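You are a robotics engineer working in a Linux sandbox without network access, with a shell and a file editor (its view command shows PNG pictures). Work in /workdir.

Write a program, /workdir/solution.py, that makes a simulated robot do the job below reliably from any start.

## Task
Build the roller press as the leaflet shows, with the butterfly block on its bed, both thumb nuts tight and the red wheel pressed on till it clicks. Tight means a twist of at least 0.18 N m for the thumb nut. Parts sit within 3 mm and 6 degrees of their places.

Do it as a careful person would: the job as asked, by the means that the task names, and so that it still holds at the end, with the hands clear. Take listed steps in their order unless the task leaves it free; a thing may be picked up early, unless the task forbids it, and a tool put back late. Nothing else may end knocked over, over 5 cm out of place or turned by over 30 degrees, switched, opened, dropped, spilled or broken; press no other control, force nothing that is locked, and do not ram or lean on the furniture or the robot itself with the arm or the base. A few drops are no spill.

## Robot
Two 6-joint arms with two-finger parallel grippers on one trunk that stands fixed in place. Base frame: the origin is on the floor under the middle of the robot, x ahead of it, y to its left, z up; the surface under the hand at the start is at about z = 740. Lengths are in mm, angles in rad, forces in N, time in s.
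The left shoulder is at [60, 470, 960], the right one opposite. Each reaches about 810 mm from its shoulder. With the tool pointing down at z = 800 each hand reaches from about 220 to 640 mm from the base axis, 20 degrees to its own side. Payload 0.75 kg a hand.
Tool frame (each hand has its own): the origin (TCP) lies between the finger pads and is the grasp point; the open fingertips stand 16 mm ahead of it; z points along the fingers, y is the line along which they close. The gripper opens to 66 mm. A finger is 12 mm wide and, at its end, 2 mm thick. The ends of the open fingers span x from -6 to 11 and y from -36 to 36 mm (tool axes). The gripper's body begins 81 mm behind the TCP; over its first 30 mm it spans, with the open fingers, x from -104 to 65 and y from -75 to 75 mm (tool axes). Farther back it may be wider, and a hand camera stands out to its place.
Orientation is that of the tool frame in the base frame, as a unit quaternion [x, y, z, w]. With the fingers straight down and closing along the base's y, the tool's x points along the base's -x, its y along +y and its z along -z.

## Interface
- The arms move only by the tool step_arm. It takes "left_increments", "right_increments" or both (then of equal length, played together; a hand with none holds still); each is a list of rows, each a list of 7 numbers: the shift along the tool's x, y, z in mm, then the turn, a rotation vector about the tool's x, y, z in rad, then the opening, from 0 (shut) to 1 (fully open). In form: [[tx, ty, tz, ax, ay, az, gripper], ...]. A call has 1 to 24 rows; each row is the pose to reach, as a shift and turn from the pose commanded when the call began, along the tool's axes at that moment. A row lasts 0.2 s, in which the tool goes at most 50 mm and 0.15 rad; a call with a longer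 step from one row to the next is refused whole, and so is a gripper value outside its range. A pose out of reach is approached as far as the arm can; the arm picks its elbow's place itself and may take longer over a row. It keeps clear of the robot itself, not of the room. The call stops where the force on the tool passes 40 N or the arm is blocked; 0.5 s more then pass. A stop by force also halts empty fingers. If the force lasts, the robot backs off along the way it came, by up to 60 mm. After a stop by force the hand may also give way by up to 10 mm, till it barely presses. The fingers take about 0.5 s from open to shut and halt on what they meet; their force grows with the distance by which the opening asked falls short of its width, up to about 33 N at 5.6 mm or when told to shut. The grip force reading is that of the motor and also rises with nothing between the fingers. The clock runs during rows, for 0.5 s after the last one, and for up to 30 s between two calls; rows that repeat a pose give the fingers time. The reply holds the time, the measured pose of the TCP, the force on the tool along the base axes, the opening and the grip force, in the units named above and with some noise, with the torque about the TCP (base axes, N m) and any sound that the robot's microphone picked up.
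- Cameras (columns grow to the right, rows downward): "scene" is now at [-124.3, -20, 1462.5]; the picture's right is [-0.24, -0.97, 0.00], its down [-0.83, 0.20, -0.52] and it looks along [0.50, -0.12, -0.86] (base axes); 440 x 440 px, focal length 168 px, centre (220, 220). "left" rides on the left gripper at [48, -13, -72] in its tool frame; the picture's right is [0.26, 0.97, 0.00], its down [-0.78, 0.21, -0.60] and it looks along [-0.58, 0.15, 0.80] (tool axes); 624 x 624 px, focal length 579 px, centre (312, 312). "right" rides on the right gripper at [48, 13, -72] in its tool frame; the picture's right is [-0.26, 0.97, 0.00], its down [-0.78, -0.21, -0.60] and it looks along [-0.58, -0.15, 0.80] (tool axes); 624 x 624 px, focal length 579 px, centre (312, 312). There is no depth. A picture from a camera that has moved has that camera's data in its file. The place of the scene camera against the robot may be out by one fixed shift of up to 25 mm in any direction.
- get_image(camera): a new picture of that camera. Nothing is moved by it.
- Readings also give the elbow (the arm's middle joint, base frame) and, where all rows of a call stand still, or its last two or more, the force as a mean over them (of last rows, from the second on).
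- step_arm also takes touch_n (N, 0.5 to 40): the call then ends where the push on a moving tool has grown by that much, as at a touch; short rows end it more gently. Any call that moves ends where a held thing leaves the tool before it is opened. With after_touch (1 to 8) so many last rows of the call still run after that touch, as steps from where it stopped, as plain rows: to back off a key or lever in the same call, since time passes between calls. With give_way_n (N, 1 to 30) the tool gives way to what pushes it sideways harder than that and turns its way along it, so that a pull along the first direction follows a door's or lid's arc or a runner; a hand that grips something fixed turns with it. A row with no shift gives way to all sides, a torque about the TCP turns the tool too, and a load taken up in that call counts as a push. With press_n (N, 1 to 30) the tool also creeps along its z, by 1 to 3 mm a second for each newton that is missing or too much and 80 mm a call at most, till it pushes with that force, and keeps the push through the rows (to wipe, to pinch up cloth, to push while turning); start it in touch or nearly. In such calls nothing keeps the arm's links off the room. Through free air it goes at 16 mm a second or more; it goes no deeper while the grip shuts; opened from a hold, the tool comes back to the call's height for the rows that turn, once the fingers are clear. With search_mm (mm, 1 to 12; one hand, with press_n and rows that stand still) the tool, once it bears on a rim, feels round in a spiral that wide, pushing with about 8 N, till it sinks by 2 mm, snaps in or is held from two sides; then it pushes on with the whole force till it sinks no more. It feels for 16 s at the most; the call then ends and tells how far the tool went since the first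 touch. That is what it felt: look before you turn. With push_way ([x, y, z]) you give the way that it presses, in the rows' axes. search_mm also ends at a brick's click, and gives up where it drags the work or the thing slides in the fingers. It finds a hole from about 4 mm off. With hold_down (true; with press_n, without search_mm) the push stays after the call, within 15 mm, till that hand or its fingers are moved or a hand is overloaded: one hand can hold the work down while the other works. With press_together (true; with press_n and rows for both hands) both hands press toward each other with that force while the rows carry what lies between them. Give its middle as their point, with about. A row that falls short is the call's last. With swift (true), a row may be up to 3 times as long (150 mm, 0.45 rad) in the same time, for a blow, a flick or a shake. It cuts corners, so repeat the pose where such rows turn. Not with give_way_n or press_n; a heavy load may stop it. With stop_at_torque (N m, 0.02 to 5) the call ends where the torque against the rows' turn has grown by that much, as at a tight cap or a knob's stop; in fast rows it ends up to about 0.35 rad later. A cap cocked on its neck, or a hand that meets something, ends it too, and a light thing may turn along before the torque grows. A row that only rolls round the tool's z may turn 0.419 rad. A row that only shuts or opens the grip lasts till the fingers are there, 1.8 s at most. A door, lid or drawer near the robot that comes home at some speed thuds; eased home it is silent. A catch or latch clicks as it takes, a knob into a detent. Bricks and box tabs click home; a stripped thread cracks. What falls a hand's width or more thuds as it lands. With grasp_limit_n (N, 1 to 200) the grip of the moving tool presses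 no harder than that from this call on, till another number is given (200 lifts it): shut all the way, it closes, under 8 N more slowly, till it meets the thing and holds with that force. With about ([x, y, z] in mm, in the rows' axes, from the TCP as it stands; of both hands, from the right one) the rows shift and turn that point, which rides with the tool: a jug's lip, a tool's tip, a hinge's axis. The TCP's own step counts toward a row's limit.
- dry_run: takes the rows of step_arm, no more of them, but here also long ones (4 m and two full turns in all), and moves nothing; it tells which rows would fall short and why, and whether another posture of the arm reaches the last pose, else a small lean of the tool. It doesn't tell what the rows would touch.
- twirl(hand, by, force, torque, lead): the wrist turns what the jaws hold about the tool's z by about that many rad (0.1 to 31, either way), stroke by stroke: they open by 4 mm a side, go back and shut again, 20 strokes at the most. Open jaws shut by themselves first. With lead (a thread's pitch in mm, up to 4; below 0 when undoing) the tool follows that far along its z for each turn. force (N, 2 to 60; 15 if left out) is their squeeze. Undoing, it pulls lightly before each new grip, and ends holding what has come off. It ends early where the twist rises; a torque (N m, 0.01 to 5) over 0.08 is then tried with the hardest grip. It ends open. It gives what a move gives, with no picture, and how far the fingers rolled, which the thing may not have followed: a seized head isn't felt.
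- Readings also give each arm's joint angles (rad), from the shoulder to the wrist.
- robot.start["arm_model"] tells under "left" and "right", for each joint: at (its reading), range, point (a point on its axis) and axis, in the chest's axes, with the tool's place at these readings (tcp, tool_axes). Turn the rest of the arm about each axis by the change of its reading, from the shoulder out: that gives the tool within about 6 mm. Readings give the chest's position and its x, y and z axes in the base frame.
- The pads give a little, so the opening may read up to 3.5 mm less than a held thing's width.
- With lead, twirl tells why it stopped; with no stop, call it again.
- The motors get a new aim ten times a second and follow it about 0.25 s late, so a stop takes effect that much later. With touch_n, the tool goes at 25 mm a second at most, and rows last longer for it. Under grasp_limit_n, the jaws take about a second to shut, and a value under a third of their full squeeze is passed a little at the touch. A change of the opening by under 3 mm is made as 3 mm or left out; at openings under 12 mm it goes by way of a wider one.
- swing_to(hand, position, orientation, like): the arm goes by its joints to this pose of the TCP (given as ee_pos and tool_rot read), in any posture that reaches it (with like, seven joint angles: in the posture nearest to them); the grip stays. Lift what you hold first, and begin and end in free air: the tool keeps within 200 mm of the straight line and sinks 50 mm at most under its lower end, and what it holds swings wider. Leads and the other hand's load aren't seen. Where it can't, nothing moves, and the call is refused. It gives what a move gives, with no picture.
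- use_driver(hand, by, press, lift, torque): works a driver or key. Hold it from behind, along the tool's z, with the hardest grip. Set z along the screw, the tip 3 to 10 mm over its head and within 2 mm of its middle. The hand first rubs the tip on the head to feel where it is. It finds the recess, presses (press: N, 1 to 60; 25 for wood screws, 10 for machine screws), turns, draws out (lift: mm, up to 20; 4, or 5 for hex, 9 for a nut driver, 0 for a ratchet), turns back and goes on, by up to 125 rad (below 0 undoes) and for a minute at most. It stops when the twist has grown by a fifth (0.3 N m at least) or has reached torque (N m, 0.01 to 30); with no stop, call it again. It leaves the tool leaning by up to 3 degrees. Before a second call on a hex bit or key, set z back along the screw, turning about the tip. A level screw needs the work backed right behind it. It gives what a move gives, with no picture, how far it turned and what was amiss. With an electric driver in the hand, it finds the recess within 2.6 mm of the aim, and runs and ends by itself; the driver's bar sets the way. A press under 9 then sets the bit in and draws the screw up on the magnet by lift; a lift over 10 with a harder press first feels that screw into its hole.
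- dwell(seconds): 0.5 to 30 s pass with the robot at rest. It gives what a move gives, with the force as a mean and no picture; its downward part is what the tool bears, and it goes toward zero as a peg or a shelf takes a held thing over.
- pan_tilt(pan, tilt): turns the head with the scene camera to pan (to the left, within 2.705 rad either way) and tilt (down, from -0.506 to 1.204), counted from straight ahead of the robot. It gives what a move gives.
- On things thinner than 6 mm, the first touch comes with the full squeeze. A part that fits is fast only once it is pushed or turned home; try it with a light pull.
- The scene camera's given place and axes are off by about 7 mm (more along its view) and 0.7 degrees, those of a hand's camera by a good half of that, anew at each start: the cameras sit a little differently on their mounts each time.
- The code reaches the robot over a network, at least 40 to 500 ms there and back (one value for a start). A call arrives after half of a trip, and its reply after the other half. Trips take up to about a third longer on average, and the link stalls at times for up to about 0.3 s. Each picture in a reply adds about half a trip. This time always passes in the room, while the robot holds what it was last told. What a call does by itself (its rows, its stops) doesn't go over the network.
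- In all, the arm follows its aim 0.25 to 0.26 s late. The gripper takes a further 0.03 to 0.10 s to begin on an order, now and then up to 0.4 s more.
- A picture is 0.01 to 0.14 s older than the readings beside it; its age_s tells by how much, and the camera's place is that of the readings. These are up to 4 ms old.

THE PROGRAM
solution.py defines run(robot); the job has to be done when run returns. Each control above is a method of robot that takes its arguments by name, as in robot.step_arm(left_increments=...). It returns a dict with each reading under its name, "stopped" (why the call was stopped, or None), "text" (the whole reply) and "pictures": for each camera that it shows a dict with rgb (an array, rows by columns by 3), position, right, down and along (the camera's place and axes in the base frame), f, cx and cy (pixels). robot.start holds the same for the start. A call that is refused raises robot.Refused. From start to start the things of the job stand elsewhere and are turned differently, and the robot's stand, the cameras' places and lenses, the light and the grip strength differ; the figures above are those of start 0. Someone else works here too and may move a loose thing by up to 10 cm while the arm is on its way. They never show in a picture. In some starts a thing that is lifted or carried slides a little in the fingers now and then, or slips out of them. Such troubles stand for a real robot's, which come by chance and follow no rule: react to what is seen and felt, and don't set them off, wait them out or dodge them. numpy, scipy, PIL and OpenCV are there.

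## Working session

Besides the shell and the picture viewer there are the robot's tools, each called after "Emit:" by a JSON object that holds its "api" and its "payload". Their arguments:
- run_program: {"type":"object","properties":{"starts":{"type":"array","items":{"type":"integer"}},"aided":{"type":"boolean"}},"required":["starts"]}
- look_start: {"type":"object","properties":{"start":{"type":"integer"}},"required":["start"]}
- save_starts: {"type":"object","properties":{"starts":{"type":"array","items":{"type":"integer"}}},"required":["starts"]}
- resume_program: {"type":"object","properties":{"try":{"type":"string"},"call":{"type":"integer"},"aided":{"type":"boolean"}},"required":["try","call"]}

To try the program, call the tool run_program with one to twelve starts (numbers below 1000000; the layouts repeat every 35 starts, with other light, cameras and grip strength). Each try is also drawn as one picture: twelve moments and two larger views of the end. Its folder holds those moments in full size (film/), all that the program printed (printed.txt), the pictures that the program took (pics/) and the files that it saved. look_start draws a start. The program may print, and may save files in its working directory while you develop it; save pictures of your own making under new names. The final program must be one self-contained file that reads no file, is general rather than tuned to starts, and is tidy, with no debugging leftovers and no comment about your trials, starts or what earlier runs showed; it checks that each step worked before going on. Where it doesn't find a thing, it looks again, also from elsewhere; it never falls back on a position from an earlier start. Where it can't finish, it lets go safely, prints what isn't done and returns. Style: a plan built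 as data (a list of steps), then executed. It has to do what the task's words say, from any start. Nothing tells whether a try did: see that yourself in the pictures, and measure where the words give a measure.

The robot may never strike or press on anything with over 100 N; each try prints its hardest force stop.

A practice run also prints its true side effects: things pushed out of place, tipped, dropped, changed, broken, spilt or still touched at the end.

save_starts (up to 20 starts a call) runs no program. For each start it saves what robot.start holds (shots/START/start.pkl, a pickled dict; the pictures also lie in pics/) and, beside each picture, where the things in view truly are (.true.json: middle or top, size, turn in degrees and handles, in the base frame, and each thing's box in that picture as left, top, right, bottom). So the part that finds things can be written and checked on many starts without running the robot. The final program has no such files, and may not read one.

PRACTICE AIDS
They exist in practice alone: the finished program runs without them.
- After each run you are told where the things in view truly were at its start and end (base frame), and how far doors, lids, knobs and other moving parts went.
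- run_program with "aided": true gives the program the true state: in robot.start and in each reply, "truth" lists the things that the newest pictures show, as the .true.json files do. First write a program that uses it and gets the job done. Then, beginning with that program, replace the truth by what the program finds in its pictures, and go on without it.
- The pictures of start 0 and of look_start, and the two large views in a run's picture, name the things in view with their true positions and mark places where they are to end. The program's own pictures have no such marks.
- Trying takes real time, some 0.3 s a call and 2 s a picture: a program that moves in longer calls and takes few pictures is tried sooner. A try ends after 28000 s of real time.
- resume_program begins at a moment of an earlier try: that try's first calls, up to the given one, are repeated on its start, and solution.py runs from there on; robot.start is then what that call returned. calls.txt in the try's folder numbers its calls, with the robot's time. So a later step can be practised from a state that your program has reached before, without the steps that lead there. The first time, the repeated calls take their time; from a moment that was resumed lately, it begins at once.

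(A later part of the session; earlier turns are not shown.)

```bash
cd /workdir/dev; cat arm.py parts.py
```

```text
from belief import *

LINKS = ((2, (0, 0, 0)), (1, (0, 0, 0)), (1, (59.54, 0, 300)), (2, (0, 0, 300)), (1, (0, 0, 0)), (2, (0, 0, 199.8)))
LOWEST = np.array([-2.95, -1.75, 0.1, -2.95, 0.2, -2.95])
HIGHEST = np.array([2.95, 1.2, 3.0, 2.95, 2.15, 2.95])
STIFFNESS = np.array([68, 240, 210, 70, 35, 8])
NIMBLE = np.array([0.15, 0, 0.05, 1, 1, 0])
OPEN = 66.0
DOWN = np.diag([-1.0, 1.0, -1.0])
PAD = pose((4.2, 0, 10))


def chain(q):
    """The frames of the six joints, seen from the shoulder; the last is the tool's."""
    frames = [np.eye(4)]
    for (axis, at), angle in zip(LINKS, np.moveaxis(q, -1, 0)):
        frames.append(frames[-1] @ hinge(axis, angle, at))
    return frames[1:]


def unchain(T):
    """The joints for tool poses seen from the shoulder; nan where they are out of reach."""
    (side, _, upper), lower, hand = LINKS[2][1], LINKS[3][1][2], LINKS[5][1][2]
    x, y, z = np.moveaxis(T[..., :3, 3] - hand * T[..., :3, 2], -1, 0)
    span, crank = np.hypot(side, upper), np.arctan2(side, upper)
    cosine = (x * x + y * y + z * z - span ** 2 - lower ** 2) / (2 * span * lower)
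    bend = np.arccos(np.where(abs(cosine) < 0.995, cosine, np.nan))
    waist = np.arctan2(y, x)
    rise = np.arctan2(np.hypot(x, y), z) - np.arctan2(lower * np.sin(bend), span + lower * np.cos(bend))
    M = hinge(1, -rise - bend) @ hinge(2, -waist) @ T
    return np.stack([waist, rise - crank, bend + crank, np.arctan2(M[..., 1, 2], M[..., 0, 2]),
                     np.arccos(np.clip(M[..., 2, 2], -1, 1)), np.arctan2(M[..., 2, 1], -M[..., 2, 0])], axis=-1)


def weight_torque(q):
    """About how hard the arm's weight turns each joint, in N m."""
    f = np.stack(chain(q), axis=-3)
    at, axes = f[..., :3, 3], f[..., np.arange(6), :3, [axis for axis, _ in LINKS]]
    axes = np.moveaxis(axes, 0, -2)
    elbow, wrist, hand = at[..., 2:3, :], at[..., 3:4, :], at[..., 5:, :] - 120 * f[..., 5:, :3, 2]
    joint = np.arange(6)[:, None]
    lever = 0.8 * (elbow / 2 - at) * (joint < 2) + 0.8 * ((elbow + wrist) / 2 - at) * (joint < 3) + 0.9 * (hand - at)
    return 0.00981 * (lever[..., 0] * axes[..., 1] - lever[..., 1] * axes[..., 0])


def frame_of(picture):
    axes = np.c_[picture["right"], picture["down"], picture["along"]]
    return pose(picture["position"], Rotation.from_matrix(axes).as_matrix())


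class Arm:
    """One arm: its readings, what the pictures have taught about it, and its motors' aim."""

    def __init__(self, name, belief, start):
        self.name, self.belief = name, belief
        self.signs = np.where(np.array([1, 0, 0, 1, 0, 1]) & (name == "left"), -1, 1)
        self.shoulder = pose(np.round(np.add(start["chest position"], start["arm_model"][name]["point"][1])))
        self.mount = belief.add(self.shoulder, spread(2, 0.3))
        self.offsets = belief.add(np.zeros(6), np.radians([1.6] * 6))
        self.sag = belief.add(np.zeros(6), [0, 0.001, 0.002, 0.004, 0.004, 0])
        self.slack = belief.add(np.eye(4), self.SLACK)
        self.q = None
        self.read(start)
        lens = inv(self.shoulder @ chain(self.q)[-1]) @ frame_of(start["pictures"][name])
        self.lens = belief.add(lens, spread(4, 0.45))
        self.aim, self.way = self.q.copy(), np.zeros(6)
        self.trim, self.trim_cov = np.zeros((6, 2)), np.tile(np.diag([0.004, 0.002]) ** 2, (6, 1, 1))
        self.opening, self.adrift = OPEN, True

    SLACK = spread(0.35, 0.08)

    def read(self, reply):
        """Joint angles from all that a reply tells: the places are finer than the angles."""
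        q = np.delete(reply[self.name + "_joint angles"], 2) * self.signs
        f = [self.shoulder @ frame for frame in chain(q)]
        J = self._screws(f)
        rows = [np.eye(6) / 0.0006]
        errors = [np.zeros(6)]
        for key, link, moving in (("_ee_pos", 5, 6), ("_elbow", 2, 2)):
            rows.append((adjoint(pose(-f[link][:3, 3])) @ J)[:3] * (np.arange(6) < moving) / 0.12)
            errors.append((reply[self.name + key] - f[link][:3, 3]) / 0.12)
        q = q + np.linalg.lstsq(np.vstack(rows), np.hstack(errors), rcond=None)[0]
        if self.q is not None:
            keep = np.exp(-0.05 - np.linalg.norm(q - self.q) / 0.6)
            self.belief.loosen(self.slack, self.SLACK * np.sqrt(1 - keep ** 2), keep)
            self.slack.value = twist(untwist(self.slack.value) * keep)
        self.q = q
        self.width = reply[self.name + "_gripper_width"]
        self.force = np.array(reply[self.name + "_ft_force"])
        self.twist = reply[self.name + "_torque"] @ f[5][:3, 2]

    @staticmethod
    def _screws(frames):
        return np.array([adjoint(frame)[:, 3 + axis] for frame, (axis, _) in zip(frames, LINKS)]).T

    def frames(self, q):
        """Where the joints truly are at these readings."""
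        true = q + self.offsets.value + self.sag.value * weight_torque(q)
        return [self.mount.value @ frame for frame in chain(true)]

    def tool(self, q=None):
        return self.frames(self.q if q is None else q)[-1] @ self.slack.value

    def camera(self, q=None):
        return self.tool(q) @ self.lens.value

    def joints(self, T, rough=False):
        """The readings at which the tool truly has these poses; nan where it cannot."""
        q = unchain(inv(self.mount.value) @ T @ inv(self.slack.value)) - self.offsets.value
        if not rough:
            q = q - self.sag.value * weight_torque(q - self.sag.value * weight_torque(q))
        return np.where(((q > LOWEST) & (q < HIGHEST)).all(-1, keepdims=True), q, np.nan)

    def pose(self):
        return self.tool()

    def doubt(self, q=None):
        """How the tool moves with each unknown."""
        q = self.q if q is None else q
        J = np.zeros((6, len(self.belief.cov)))
        J[:, self.mount.at] = adjoint(self.mount.value)
        J[:, self.offsets.at] = self._screws(self.frames(q))
        J[:, self.sag.at] = J[:, self.offsets.at] * weight_torque(q)
        J[:, self.slack.at] = adjoint(self.tool(q))
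        return J

    def camera_doubt(self, q):
        J = self.doubt(q)
        J[:, self.lens.at] = adjoint(self.camera(q))
        return J

    def lead(self, q, way):
        """How far the aim must lie beyond the readings for each joint to creep this way."""
        load = weight_torque(q)[1]
        droop = np.array([0, 1 + 2.4 * load, 8, 0, 1.5, 0])
        friction = np.array([3, 4.5 + 1.2 * abs(load), 7, 3, 5, 3])
        return (way * friction - droop) / 1000 + self.trim[:, 0] + way * self.trim[:, 1]

    def lag(self):
        """How far the joints are held back by something else than their friction."""
        slack = self.aim - self.q
        return slack - slack.clip(*np.sort([self.lead(self.q, way * np.ones(6)) for way in (-1, 1)], axis=0))

    def aims(self, path, load=0):
        """The aims that bring the readings along a path of joint angles, despite friction and a load."""
        last, aim, way, aims = self.q, self.aim, self.way, []
        for q in path:
            moves = abs(q - last) > 0.0002
            way = np.where(moves, np.sign(q - last), way)
            aim = np.where(moves, q + self.lead(q, way) + load, aim)
            last = np.where(moves, q, last)
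            aims.append(aim)
        return aims, way

    def learn(self, before, goal):
        """Trims the leads by how the last move through free air came out."""
        asked, stuck = abs(goal - before) > 0.0002, abs(self.q - before) < 0.0002
        miss = self.aim - self.q - self.lead(self.q, self.way) + 0.0005 * self.way * stuck
        far = min(np.linalg.norm(goal - before) / 0.4, 1)
        self.trim_cov += np.diag(np.array([0.0003, 0.0003]) ** 2 + far * np.array([0.002, 0.001]) ** 2)
        noise = np.where(np.arange(6) < 3, 0.0002, 0.002) + 0.001 * np.minimum(abs(goal - before) / 0.05, 1)
        for j in np.flatnonzero(asked & (abs(miss) < 0.03)):
            tie = self.trim_cov[j] @ (1, self.way[j])
            gain = tie / (tie @ (1, self.way[j]) + noise[j] ** 2)
            self.trim[j] += gain * miss[j]
            self.trim_cov[j] -= np.outer(gain, tie)

    def levers(self, q, point):
        """How a point of the tool moves with each joint."""
        return (adjoint(pose(-apply(self.tool(q), point))) @ self._screws(self.frames(q)))[:3]

    def pressing(self, q, force, rub=1):
        """The aim with which the pads, held back at these readings, press with a force, on top of a share of the friction."""
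        give = force @ self.levers(q, PAD[:3, 3]) / 1000 / STIFFNESS
        return q + give + self.lead(q, rub * np.clip(give / 0.004, -1, 1))

    def at_ease(self):
        """The aim that pulls the joints neither way, so that they do not creep."""
        return self.q + self.lead(self.q, 0)

    def swerve(self, q, point, by, way):
        """The turns of the light joints that shift a point of the tool across a way."""
        across = np.eye(3) - np.outer(way, way)
        return NIMBLE * np.linalg.lstsq(across @ self.levers(q, point) * NIMBLE, across @ by, rcond=1e-6)[0]

    def rows(self, aims, opening):
        start = inv(chain(self.aim)[-1])
        return [[*map(float, untwist(start @ chain(aim)[-1])), opening / OPEN] for aim in aims]


class Head:
    """The scene camera, which is left as it stands."""

    name, q = "scene", None

    def __init__(self, belief, start):
        self.belief = belief
        self.lens = belief.add(frame_of(start["pictures"]["scene"]), spread(15, 0.8))

    def camera(self, q=None):
        return self.lens.value

    def camera_doubt(self, q):
        J = np.zeros((6, len(self.belief.cov)))
        J[:, self.lens.at] = adjoint(self.lens.value)
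        return J


def paced(path, speed):
    """Cuts a path of joint angles into rows that set off and arrive softly; speed is in mm a row."""
    path = np.array(path)
    fine = np.vstack([np.linspace(a, b, 12, endpoint=False) for a, b in zip(path, path[1:])] + [path[-1:]])
    T = chain(fine)[-1]
    shift = np.linalg.norm(np.diff(T[:, :3, 3], axis=0), axis=1)
    turn = Rotation.from_matrix(T[:-1, :3, :3].transpose(0, 2, 1) @ T[1:, :3, :3]).magnitude()
    run = np.r_[0, np.cumsum(np.maximum(shift, turn * 290) + 1e-9)]
    steps, room = [], run[-1]
    while room > 0:
        steps.append(min(speed, 1.5 + 0.9 * (run[-1] - room), 8 + room / 2))
        room -= steps[-1]
    at = np.cumsum(steps[::-1]) * run[-1] / sum(steps)
    return np.array([np.interp(at, run, column) for column in fine.T]).T
from shape import *

UP = (0, 0, 1)
UPRIGHT = np.eye(3)
RODS = ((68, 16), (-68, -16))


def flat(outline, axis, at):
    return np.insert(np.array(outline, float), axis, at, axis=1)


def base_shape():
    outline = rounded(85, 70, 8)
    end = prism(np.vstack([outline[outline[:, 0] > 0], [(54.5, 70), (54.5, -70)]]), 2, 0, 20)
    plate = (mirrored([end] + mirrored([box(20.5, 54.5, 28.5, 70, 0, 20)], 1), 0)
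             + mirrored([box(-20.5, 20.5, 56.5, 70, 0, 20), box(-20.5, 20.5, 28.5, 43.5, 0, 20)], 1)
             + [box(-39.5, 39.5, -28.5, 28.5, 0, 20), box(-54.5, 54.5, -70, 70, 0, 8)])
    rods = [np.vstack([prism(circle(4, x, y, 16), 2, 20, 125), flat(circle(3, x, y, 16), 2, 128)]) for x, y in RODS]
    label = flat([(-76, -62.7), (-32, -62.7), (-32, -46.3), (-76, -46.3)], 2, 20)
    return Shape(plate + rods, ["green"] * len(plate) + [""], [(label, UP, "warm")], step=3)


def cheek_shape():
    prong = prism([(8.1, 25), (28, 25), (28, 100), (10.1, 100), (8.1, 98)], 0, -7, 7)
    return Shape(mirrored([prong], 1) + [box(-7, 7, -28, 28, 0, 25)], ["green"])


def rest_shape():
    head = prism([(-20, 33), (20, 33), (34, 48), (34, 55), (-34, 55), (-34, 48)], 1, -6, 6)
    ear = prism([(29, 55), (34, 55), (34, 61), (30.6, 61), (29, 59.4)], 1, -6, 6)
    return Shape([box(-20, 20, -6, 6, 0, 33), head] + mirrored([ear], 0), ["white"])


def slider_shape(height, paint, notch_below):
    """A bearing or a pressure block: a notched body between two flanges."""
    (y0, z0), (y1, z1), y2 = (2.1, height - 10), (4.6, height - 7), 6.4
    halves = ([(0, 0), (7.7, 0), (7.7, z0), (0, z0)], [(y0, z0), (7.7, z0), (7.7, z1), (y1, z1)],
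              [(y1, z1), (7.7, z1), (7.7, height), (y2, height)])
    pieces = [prism(half, 0, -10.5, 10.5) for half in halves] + mirrored([box(7.5, 10.5, 7.7, 13, 0, height)], 0)
    pieces = [piece * (1, 1, -1) + (0, 0, height) if notch_below else piece for piece in mirrored(pieces, 1)]
    return Shape(pieces, [paint], step=1.5)


def roller_shape(reach, paint):
    return Shape([prism(circle(15, n=32), 0, -33, 33), prism(circle(4, n=16), 0, -60, reach)], [paint, "steel"], spin=0)


def bed_shape():
    frame = [box(-26, 26, -80.6, -76.6, 8, 12), box(-26, 26, -39, -35, 8, 12)] + mirrored([box(22, 26, -76.6, -39, 8, 12)], 0)
    return Shape([box(-28, 28, -85, 85, 0, 8)] + frame, ["dark"], step=2.5)


def block_shape():
    wing = np.array([(1.6, 8.3), (5, 11.4), (10, 13.7), (14, 13.9), (16.5, 12.7), (17.8, 10.6), (16.9, 6.2), (13.3, 1.9),
                     (8.3, -1.1), (11.6, -6.8), (12, -9.6), (10.7, -11.7), (7.6, -12.2), (4, -10.4), (2, -8.6)])
    butterfly = flat(np.vstack([wing, wing[::-1] * (-1, 1)]), 2, 13.5)
    return Shape([box(-21, 21, -18, 18, 0, 12)], ["warm"], [(butterfly, UP, "teal")])


def bridge_shape():
    holes = [(flat(circle(4.7, x, y, 12), 2, 10), UP, "") for x, y in RODS]
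    return Shape([prism(rounded(82, 25, 6), 2, 0, 10)], ["green"], holes, step=2.5)


def nut_shape():
    return Shape([np.vstack([prism(circle(12.5), 2, 0, 13.5), flat(circle(11.3), 2, 15)])], ["gold"], step=1.5, spin=2)


def wheel_shape():
    return Shape([np.vstack([prism(circle(24.6, n=32), 0, -8, 8), prism(circle(23.6, n=32), 0, -9, 9)])], ["red"], [(flat(circle(4.4, n=12), 0, -9), (-1, 0, 0), "")], spin=0)


def finger_pieces():
    """One finger; y counts from half the opening."""
    tip = flat([(-0.7, 0), (9.2, 0), (9.2, 2), (-0.7, 2)], 2, 15.1)
    waist = flat([(-17, 4.4), (18, 4.4), (18, 21.5), (-17, 21.5)], 2, -29)
    return [np.vstack([tip, waist]), np.vstack([waist, box(-29, 31, 6.5, 29, -62, -52)]), box(-21, 21, 8, 30, -81, -62)]


def palm_pieces(*sides):
    housing = prism([(-28, -152), (-28, -125), (-62, -122), (-95, -101), (-115, -122), (-75, -155)], 1, -23, 23)
    return [box(-24, 26, -75, 75, -107, -81), box(-28, 24, -20, 20, -200, -107), housing,
            *(box(26, 68, 0, 28 * side, -95, -66) for side in sides)]


class Kind:
    """A sort of thing: its shape, the patch of paint it is spotted by, how it may lie and be pinched."""

    def __init__(self, name, count, shape, patch, pinches=(), lies=(UPRIGHT,), same_turned=True, rocks=False, askew=180):
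        self.name, self.count, self.shape, self.pinches, self.lies, self.rocks = name, count, shape, pinches, lies, rocks
        self.paint, self.girth, self.patch = patch[0], patch[1], np.array(patch[2:] or shape.middle, float)
        self.same_turned, self.fixed = same_turned, askew < 180
        self.twins = [pose(R=rot("z", yaw)) for yaw in (0, 180)[:1 + same_turned]]
        if shape.spin is not None:
            self.twins = [twin @ pose(R=rot("xyz"[shape.spin], a)) for twin in self.twins for a in range(0, 360, 15)]
        tilts = [rot("zxz", (-a, 20, a)) for a in range(0, 360, 60) if rocks]
        turns = [rot("z", yaw) @ lie for lie in [*lies, *tilts] for yaw in range(-askew, askew + 1, 10)]
        turns = {self.looks(R): R for R in turns}.values()
        self.stances = [pose((0, 0, self.rise(pose(R=R)) - (R @ shape.middle)[2]), R) for R in turns]
        self.height = apply(self.stances[0], self.patch)[2]

    def looks(self, R):
        """A key that is the same for turns that cannot be told apart."""
        axes = slice(None) if self.shape.spin is None else self.shape.spin
        return min(tuple((R @ twin[:3, :3])[:, axes].round(1).flat) for twin in self.twins)

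    def rise(self, T):
        """About how high the middle stands over the table, turned as in T."""
        return 4 - ((self.shape.corners - self.shape.middle) @ T[2, :3]).min()


def pinches(across, width, *points, cost=0.0):
    """Ways to pinch across an axis, with the fingers' ends 5 mm beyond each point."""
    return [(across, width, point, cost) for point in points]


def slider_pinches(height, other):
    return (pinches(0, 21, (0, 0, height)) + pinches(0, 21, (0, 5, height), (0, 0, other), cost=0.7)
            + pinches(1, 26, (9, 0, 14), cost=2))


ON_SIDES = (UPRIGHT, rot("y", 90), rot("x", 90), rot("x", 180))
BOARD = Kind("board", 2, Shape([box(-150, 150, -125, 125, 0, 6)], ["grey"], step=5), ("grey", 130), askew=20)
LEAFLET = Kind("leaflet", 1, Shape([prism([(0, 0), (1, 0), (126, 269), (125, 269)], 1, -210, 210)], ["paper"], step=8),
               ("paper", 170), same_turned=False, askew=30)
BASE = Kind("base", 1, base_shape(), ("green", 80, 0, 0, 20), pinches(1, 13.5, (0, 63.2, 15.5), (0, -63.2, 15.5)),
            same_turned=False)
CHEEK = Kind("cheek", 2, cheek_shape(), ("green", 35), pinches(1, 56, (0, 0, 84)) + pinches(0, 14, (0, 18, 84), cost=1.5),
             (UPRIGHT, rot("y", 90)))
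BEARING = Kind("bearing", 2, slider_shape(20, "gold", False), ("gold", 16),
               slider_pinches(8, 14), ON_SIDES, rocks=True)
DRIVE = Kind("drive roller", 1, roller_shape(96, "steel"), ("steel", 25, 0, 0, 0), pinches(1, 30, (2, 0, -3)),
             same_turned=False)
REST = Kind("bed rest", 2, rest_shape(), ("white", 30), pinches(1, 12, (0, 0, 47)) + pinches(1, 12, (24, 0, 50), cost=0.7)
            + pinches(0, 40, (0, 4, 11), cost=3), (UPRIGHT, rot("x", 90)))
BED = Kind("bed", 1, bed_shape(), ("dark", 45), pinches(0, 56, (0, 0, 6.5)) + pinches(0, 56, (0, -35, 6.5), (0, 35, 6.5), cost=0.5)
           + pinches(0, 56, (0, -67, 6.5), cost=3), same_turned=False, rocks=True)
BLOCK = Kind("butterfly block", 1, block_shape(), ("teal", 14, 0, 0, 13), pinches(0, 42, (0, 0, 11)) + pinches(1, 36, (0, 0, 11)),
             same_turned=False, rocks=True)
ROLLER = Kind("top roller", 1, roller_shape(60, "blue"), ("blue", 25), pinches(1, 30, (0, 0, -3)))
PRESSER = Kind("pressure block", 2, slider_shape(26, "black", True), ("black", 17),
               slider_pinches(20, 14), ON_SIDES, rocks=True)
BRIDGE = Kind("bridge", 1, bridge_shape(), ("green", 45), pinches(1, 50, (0, 0, 7)) + pinches(1, 50, (25, 0, 7), cost=1))
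NUT = Kind("thumb nut", 2, nut_shape(), ("gold", 13), pinches(1, 25, (0, 0, 9.5)) + pinches(1, 25, (0, 0, 12), cost=1.5), same_turned=False, rocks=True)
WHEEL = Kind("wheel", 1, wheel_shape(), ("red", 24), pinches(1, 49, (0, 0, -3)), (UPRIGHT, rot("y", 90), rot("y", -90)),
             same_turned=False)
PARTS = (BASE, WHEEL, ROLLER, BLOCK, BRIDGE, CHEEK, NUT, BEARING, BED, REST, DRIVE, PRESSER)


class Step:
    """A step of the leaflet: a part, its place on the base, and how it gets there.

    The part comes in against the direction way, guided by the part of the earlier step host (else by the base)
    over the last travel mm. It has found the guide once it is in by bite mm, is lined up anew where the guide
    narrows, ledge mm before its place, and is let go short mm before it. It may nudge the parts of earlier steps."""

    def __init__(self, kind, at, travel, host=None, short=0.0, ledge=0.0, way=UP, bite=2.2, ending="seat", nudges=()):
        self.kind, self.place, self.travel, self.short, self.way = kind, pose(at), travel, short, np.array(way, float)
        self.host, self.bite, self.ledge, self.ending, self.nudges = host, bite, ledge, ending, nudges
        self.thing, self.unfastened, self.leeway = None, ending != "seat", 2.2


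def leaflet_steps():
    cheeks = [Step(CHEEK, (x, 0, 8), 12) for x in (47, -47)]
    drive, bed = Step(DRIVE, (0, 0, 48), 64, ledge=21), Step(BED, (0, 0, 63), 6)
    top = Step(ROLLER, (0, 0, 86), 26, nudges=[bed])
    return [
        *cheeks,
        *(Step(BEARING, (x, 0, 33.5), 74.5, cheek) for x, cheek in zip((47, -47), cheeks)),
        drive,
        *(Step(REST, (0, y, 8), 12) for y in (50, -50)),
        bed,
        Step(BLOCK, (0, -57.8, 71), 4, bed, bite=1.5),
        top,
        *(Step(PRESSER, (x, 0, 80), 28, cheek, short=9, nudges=[top]) for x, cheek in zip((47, -47), cheeks)),
        Step(BRIDGE, (0, 0, 108), 20.5),
        *(Step(NUT, (x, y, 118), 10, bite=1.2, ending="screw") for x, y in RODS),
        Step(WHEEL, (96, 0, 48), 12, drive, way=(1, 0, 0), bite=9, ending="press_on", nudges=[bed]),
    ]
```

```bash
cd /workdir/dev; cat reach.py layout.py
```

```text
from world import *

SLAB = Solid([box(-400, 1400, -1200, 1200, TABLE - 200, TABLE)], 2000)
SHELF = Solid([box(0, 500, 0, 600, -100, 310)], 25)
SWEEP = Solid([prism(circle(115, n=12), 2, -160, -75)], 25)
HAND_OUTLINE = np.insert(np.vstack([*finger_pieces(), *palm_pieces(-1, 1)]), 3, 1, axis=1)
BACK_OFF = 45.0
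HOVER = 14.0


class Room:
    """A set of obstacles, and the tool poses among them that have led to trouble."""

    def __init__(self, obstacles, snags=()):
        self.snags = snags
        self.obstacles = [(solid, T, inv(T)) for solid, T in obstacles]
        self.backs = np.array([back for _, _, back in self.obstacles])
        self.low, self.high = np.array([(solid.low, solid.high) for solid, _ in obstacles]).transpose(1, 0, 2)

    def gap(self, movers, limit):
        """How near the movers come to an obstacle, or limit if that is less."""
        for solid, T in movers:
            middle = (self.backs @ T @ np.append(solid.middle, 1))[:, :3]
            apart = np.linalg.norm(middle - middle.clip(self.low, self.high), axis=1) - solid.radius
            for k in np.flatnonzero(apart < limit):
                other, _, back = self.obstacles[k]
                M = back @ T
                limit = other.nearest(apply(M, solid.probes), limit)
                limit = solid.nearest(apply(inv(M), other.probes), limit)
                if limit <= 0:
                    return 0.0
        return limit


def obstacles(world, *but):
    """The table, the robot's own plate, the shelf to the left of the table, and the things."""
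    furniture = [(SLAB, np.eye(4)), (ROBOT_PLATE, np.eye(4)), (SHELF, pose((*world.middle() + (35, 465), TABLE)))]
    return furniture + [(thing.shape, thing.pose()) for thing in world.real() if thing not in but]


def room_in(world, *but, also=()):
    return Room(obstacles(world, *but) + list(also), world.snags)


def strain(q):
    """How awkward postures are: stretched out, near a joint's end, or out of reach (inf)."""
    stretched = np.maximum(0.95 - q[..., 2], 0) / 0.25
    cramped = np.maximum(0.25 - np.minimum(q - LOWEST, HIGHEST - q), 0) / 0.12
    return np.where(q[..., 2] > 0.42, stretched ** 2 + (cramped ** 2).sum(-1), np.inf)


def off_robot(tools):
    """Whether a hand in these poses keeps off the robot's own plate."""
    x, z = np.moveaxis(tools[..., [0, 2], :] @ HAND_OUTLINE.T, -2, 0)
    return ((x > ROBOT_PLATE.high[0]) | (z > ROBOT_PLATE.high[2])).all(-1)


class Grasp:
    """Where the tool is in a thing's frame while it holds it."""

    def __init__(self, T, width, cost=0.0):
        self.T, self.width, self.cost = T, width, cost


@functools.cache
def grasps(kind):
    """The grasps of a kind in which nothing but the pads touch it."""
    leans = [0] if kind is NUT else range(-140, 141, 10) if kind in (BEARING, PRESSER) else range(-70, 71, 10)
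    itself, found = Room([(kind.shape, np.eye(4))]), []
    for (across, width, point, cost), flip, lean in itertools.product(kind.pinches, (0, 180), leans):
        dip = 5 * (abs(np.sin(np.radians(lean))) + np.cos(np.radians(lean)) - 1)
        R = rot("z", 90 * (1 - across) + flip) @ DOWN @ rot("y", lean)
        T = pose(np.add(point, (0, 0, dip)), R) @ inv(PAD)
        if all(itself.gap(hand_solids(T @ pose((0, 0, -back)), width + 6), 2) >= 2 for back in (0, 15, 30, 45)):
            found.append(Grasp(T, width, cost + (lean / 35) ** 2 + 2.5 * (0.6 + T[0, 2]) * (kind is WHEEL)))
    return found


class Berth:
    """A place at which a thing is taken up or put down, with the ways in which a hand can do so.

    The thing moves along way over the length of travel; the open hand moves along its fingers."""

    def __init__(self, kind, T, way, travel, room, spare, only=None):
        self.kind, self.T, self.room, self.spare, self.grasps = kind, T, room, spare, only or grasps(kind)
        self.way, self.travel = np.array(way, float), travel
        self.options = [(grasp, T @ twin @ grasp.T) for grasp in self.grasps for twin in kind.twins]
        self.index = np.repeat(np.arange(len(self.grasps)), len(kind.twins))
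        self.tools = np.array([tool for _, tool in self.options])
        self.stations = np.stack([self.tools @ pose((0, 0, -BACK_OFF)), self.tools, shifted(self.tools, self.way * travel)], 1)
        self.crowding = np.where(self.tools[:, 2, 2] < -0.25, np.nan, np.inf)
        self.chosen, self.shunned = {}, np.zeros(len(self.options))
        for snag in room.snags:
            self.shunned += 3 * (np.linalg.norm((self.tools - snag)[:, :3] / (0.6, 0.6, 0.6, 40), axis=(1, 2)) < 1)

    def serving(self, only):
        """The same berth for these grasps."""
        return self if only is self.grasps else Berth(self.kind, self.T, self.way, self.travel, self.room, self.spare, only)

    def twin(self, k):
        return self.kind.twins[k % len(self.kind.twins)]

    def opening(self, k):
        return min(self.options[k][0].width + self.spare, OPEN)

    def tightness(self, k):
        """The cost of the hand's coming close to other things with option k."""
        if np.isnan(self.crowding[k]):
            grasp, tool = self.options[k]
            sweep = [(tool @ pose((0, 0, -back)), self.opening(k)) for back in np.linspace(0, BACK_OFF, 4)]
            sweep += [(shifted(tool, self.way * up), grasp.width) for up in np.arange(self.travel, 0, -15)]
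            gap = 6.0
            for T, opening in sweep:
                gap = gap and self.room.gap(hand_solids(T, opening), gap)
            self.crowding[k] = ((6 - gap) / 3) ** 2 if gap > 0.9 else np.inf
        return self.crowding[k]

    def strains(self, arm, frames=np.eye(4), wanted=True):
        """The arm's strain for each option that is wanted, with the berth put into each of the frames."""
        live = np.flatnonzero((self.crowding != np.inf) & wanted)
        tools = frames[..., None, None, :, :] @ self.stations[live]
        q = arm.joints(tools, rough=True)
        costs = np.full(frames.shape[:-2] + (len(self.options),), np.inf)
        steady = (abs(q - q[..., 1:2, :]).max((-1, -2)) < 1) & off_robot(tools[..., 1:, :, :]).all(-1)
        costs[..., live] = np.where(steady, strain(q) @ (0.2, 0.4, 0.4) + self.shunned[live], np.inf)
        return costs

    def best(self, arm):
        """For each grasp, the cheapest option and its cost."""
        if arm not in self.chosen:
            costs = self.strains(arm).reshape(-1, len(self.kind.twins))
            for g, row in enumerate(costs):
                least = np.inf
                for k in np.argsort(row):
                    row[k] = row[k] + self.tightness(g * len(row) + k) if row[k] < least - 0.3 else np.inf
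                    least = min(least, row[k])
            self.chosen[arm] = np.arange(len(costs)) * costs.shape[1] + costs.argmin(1), costs.min(1)
        return self.chosen[arm]

    def costs_in(self, arms, frames, given):
        """The least cost in each of the frames, over the arms and over the grasps that have a cost given."""
        costs = []
        for arm, prior in zip(arms, given):
            prior = (prior + np.array([grasp.cost for grasp in self.grasps]))[self.index]
            own = np.full(len(prior), np.inf)
            for k in np.argsort(prior):
                if prior[k] < own.min() + 4:
                    own[k] = prior[k] + self.tightness(k)
            costs.append((self.strains(arm, frames, own < own.min() + 4) + own).min(1))
        return np.min(costs, axis=0)

    def costs(self, arms):
        return [self.best(arm)[1] for arm in arms]


class Anywhere(Berth):
    """Stands in for a berth that is yet to be chosen, and so counts as within easy reach."""

    def strains(self, arm):
        return np.where(self.crowding == np.inf, np.inf, 0)


class Hold:
    """Stands in for the berth of a thing that is in a hand already: only the grasp that it is held by will do."""

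    def __init__(self, thing):
        self.arm, self.grasps = thing.carrier, [Grasp(inv(thing.place.value), thing.carrier.width + 0.8)]

    def best(self, arm):
        return [0], np.array([0 if arm is self.arm else np.inf])

    def costs(self, arms):
        return [self.best(arm)[1] for arm in arms]


class Carry:
    """The easiest way for one of the arms to take a thing from one berth to another in one grip."""

    def __init__(self, thing, pick, place, arms):
        self.thing, self.pick, self.place = thing, pick, place.serving(pick.grasps)
        costs = np.add(pick.costs(arms), self.place.costs(arms)) + [grasp.cost for grasp in pick.grasps]
        a, g = np.unravel_index(costs.argmin(), costs.shape)
        self.cost, self.arm = costs[a, g], arms[a]
        self.taking, self.putting = pick.best(self.arm)[0][g], self.place.best(self.arm)[0][g]


def movers(arm, q, held):
    """The parts of an arm that may meet something, with what it holds."""
    solids = arm_solids(arm, q)[:4]
    return solids + [(thing.shape, solids[2][1] @ thing.place.value) for thing in held]


def route(arm, goal, room, held, margin=18.0):
    """A clear way to the goal, as three paths of joint angles: up and out, across, and in. None if there is none."""

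    @functools.cache
    def clear(a, b, need):
        count = int(abs(np.subtract(b, a)) @ (600, 600, 450, 200, 250, 120) / 25) + 2
        stations = np.random.default_rng(0).permutation(np.linspace(a, b, count))
        return all(room.gap(movers(arm, q, held), need) >= need for q in stations)

    def open_path(path, need):
        return all(clear(tuple(a), tuple(b), need) for a, b in zip(path, path[1:]))

    def ways_out(q):
        T, gap = arm.tool(q), room.gap(movers(arm, q, held), margin)
        home = unit((arm.shoulder - T)[:3, 3] * (1, 1, 0))
        ways = [np.array([q])]
        for lean in (np.zeros(3), 0.55 * home, 0.7 * unit(T[:3, 3] * (-1, -1, 0)), -T[:3, 2] / max(-T[2, 2], 0.5) * (1, 1, 0)):
            way = [q, *arm.joints(np.array([shifted(T, up * (lean + UP)) for up in range(30, 181, 30)]))]
            for n in range(1, len(way)):
                if not (abs(way[n] - way[n - 1]).max() < 0.5 and open_path(way[n - 1:n + 1], 0.6 * gap - 0.5)):
                    break
                ways.append(np.array(way[:n + 1]))
        return ways

    legs = [(out, np.array([out[-1], *over, back[-1]]), back[::-1]) for out, back, over
            in itertools.product(ways_out(arm.q), ways_out(goal), ([], [parked(arm)]))]
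    legs.sort(key=lambda paths: np.linalg.norm(np.diff(np.vstack(paths), axis=0)[:, :3], axis=1).sum())
    for need in (margin, margin / 2, margin / 4):
        for paths in legs:
            if all(clear(end, end, need) for end in map(tuple, paths[1])) and open_path(paths[1], need):
                return [path[1:] for path in paths]
    return None


def parked(arm):
    return arm.joints(pose((290, 0.9 * arm.shoulder[1, 3], 1020), DOWN))


def views(arm, focus, bearings, slopes, distances):
    """The joints and the camera poses at which an arm's camera looks at the focus."""
    ahead = np.degrees(np.arctan2(*(focus - arm.shoulder[:3, 3])[1::-1]))
    turns = Rotation.from_euler("ZY", [(ahead + b, s) for b in bearings for s in slopes], degrees=True).as_matrix()
    cameras = np.array([pose(focus - d * R[:, 0], R[:, [1, 2, 0]]) for R in turns for d in distances])
    q = arm.joints(cameras @ inv(arm.lens.value))
    easy = strain(q) < 3
    return q[easy], cameras[easy]
from reach import *

LIFT = 22.0
DETOUR = 9.0


def pick_berth(world, thing, *gone):
    if thing.carrier in world.arms:
        return Hold(thing)
    return Berth(thing.kind, thing.pose(), UP, LIFT, room_in(world, thing, *gone), 10)


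def place_berth(step, frame, room):
    way, short = frame[:3, :3] @ step.way, step.short + 1
    return Berth(step.kind, shifted(frame @ step.place, way * short), way, step.travel + HOVER - short, room, 7)


def choose_site(world, steps):
    """The pose for the base, near the table's front edge, from which the arms can build with the least trouble."""
    base, (x, y) = world.of(BASE)[0], world.middle()
    here, gone = base.pose(), [base]
    ys, yaws = np.arange(-45, 86, 10) + y, np.arange(0, 360, 9)
    sites = np.array([pose((max(x - 140, 305), b, here[2, 3]), rot("z", yaw)) for b in ys for yaw in yaws])
    costs = abs((np.tile(yaws, len(ys)) - yaw_of(here) + 180) % 360 - 180) / 25 + 8 * sites[:, 0, 0] ** 2
    built = [(BASE.shape, np.eye(4)), (SLAB, pose((0, 0, -here[2, 3])))]
    for step in steps:
        place = place_berth(step, np.eye(4), Room(built))
        built.append((step.kind.shape, step.place))
        things = sorted(set(world.of(step.kind)) - set(gone), key=lambda thing: thing.middle()[0])[:1]
        detour = place.costs_in(world.arms, sites, (0, 0)) + DETOUR
        direct = [place.costs_in(world.arms, sites, pick_berth(world, thing, *gone).costs(world.arms)) for thing in things]
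        costs += np.min([detour, *direct], axis=0, initial=80)
        gone += things
    costs = uniform_filter(costs.reshape(len(ys), -1), 3, mode=("nearest", "wrap")).ravel()
    others = [thing for thing in world.real() if thing is not base]
    boards = Room([(thing.shape, thing.pose()) for thing in others])
    parts = Room([(thing.shape, thing.pose()) for thing in others if thing.kind is not BOARD])
    for site in sites[np.argsort(costs)]:
        if boards.gap([(BASE.shape, site)], 8) >= 8 and parts.gap([(BASE.shape, site)], 25) >= 25:
            return site
    return here


def free_spots(world, thing):
    """Points between the arms at which a thing can stand clear of the others, on the table or on a board."""
    x, y = world.middle()
    radius = np.linalg.norm((thing.shape.corners - thing.shape.middle)[:, :2], axis=1).max()
    others = [apply(other.pose(), other.shape.corners) for other in world.real() if other is not thing and other.kind is not BOARD]
    spots = np.array([(a, b, TABLE) for a in np.arange(max(x - 175, 240), 560, 20) for b in np.arange(-260, 261, 20)])
    clear = spots[:, 0] - radius / 2 > x - 190
    for corners in others + world.stands:
        outline = ConvexHull(corners[:, :2]).equations
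        clear &= (spots[:, :2] @ outline[:, :2].T + outline[:, 2]).max(1) > radius + 16
    for board in world.of(BOARD):
        outside = (abs(apply(inv(board.pose()), spots)[:, :2]) - board.shape.high[:2]).max(1)
        clear &= abs(outside) > min(radius, 38) + 6
        spots[outside < 0, 2] += board.shape.high[2]
    return spots[clear]


def resting(kind, lie, sort=Berth):
    """The berth of a kind that lies in a given way on a bare top, with its middle over the origin."""
    corners = kind.shape.corners @ lie.T
    T = pose(-(lie @ kind.shape.middle) * (1, 1, 0) - (0, 0, corners[:, 2].min()), lie)
    return sort(kind, T, UP, LIFT, Room([(SLAB, pose((0, 0, -TABLE)))]), 10)


def relay(world, thing, pick, lie, *onward):
    """The cost of a detour by way of a spot on the table, from which the thing can go on to the berths given, and its first carry."""
    kind, spot = thing.kind, resting(thing.kind, lie)
    yaws = range(0, 360, 20) if kind is not NUT else [0]
    frames = np.array([pose(point, rot("z", yaw)) for point in free_spots(world, thing) for yaw in yaws])
    room, best = room_in(world, thing), (np.inf, None)
    if len(frames):
        costs = sum(spot.serving(berth.grasps).costs_in(world.arms, frames, berth.costs(world.arms)) for berth in (pick, *onward))
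        for _ in range(12):
            k = costs.argmin()
            if costs[k] >= best[0] - 0.5:
                break
            real = Berth(kind, frames[k] @ spot.T, UP, LIFT, room, 10)
            carries = [Carry(thing, pick, real, world.arms), *(Carry(thing, real, place, world.arms) for place in onward)]
            best = cheapest([best, (sum(carry.cost for carry in carries), carries[0])])
            costs += 3 * (np.linalg.norm(frames[:, :3, 3] - frames[k, :3, 3], axis=1) < 30)
    return best


def cheapest(choices):
    return min([(np.inf, None), *choices], key=lambda choice: choice[0])


def next_carry(world, things, place):
    """The carry with which one of the things is best begun on its way to a place; None if there is none."""
    kind, direct = place.kind, [Carry(thing, pick_berth(world, thing), place, world.arms) for thing in things]
    best = cheapest((carry.cost, carry) for carry in direct)
    if best[0] > DETOUR:
        cost, carry = cheapest(relay(world, carry.thing, carry.pick, UPRIGHT, place) for carry in direct)
        best = cheapest([best, (cost + DETOUR - 3, carry)])
    if best[1] is None:
        standing = resting(kind, UPRIGHT, Anywhere)
        best = cheapest(relay(world, carry.thing, carry.pick, lie, standing) for carry in direct for lie in kind.lies)
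    return best[1]


def lay_down(world, thing):
    """The carry that puts a held thing down somewhere, in any way; None if there is none."""
    return cheapest(relay(world, thing, Hold(thing), lie) for lie in thing.kind.lies)[1]
```

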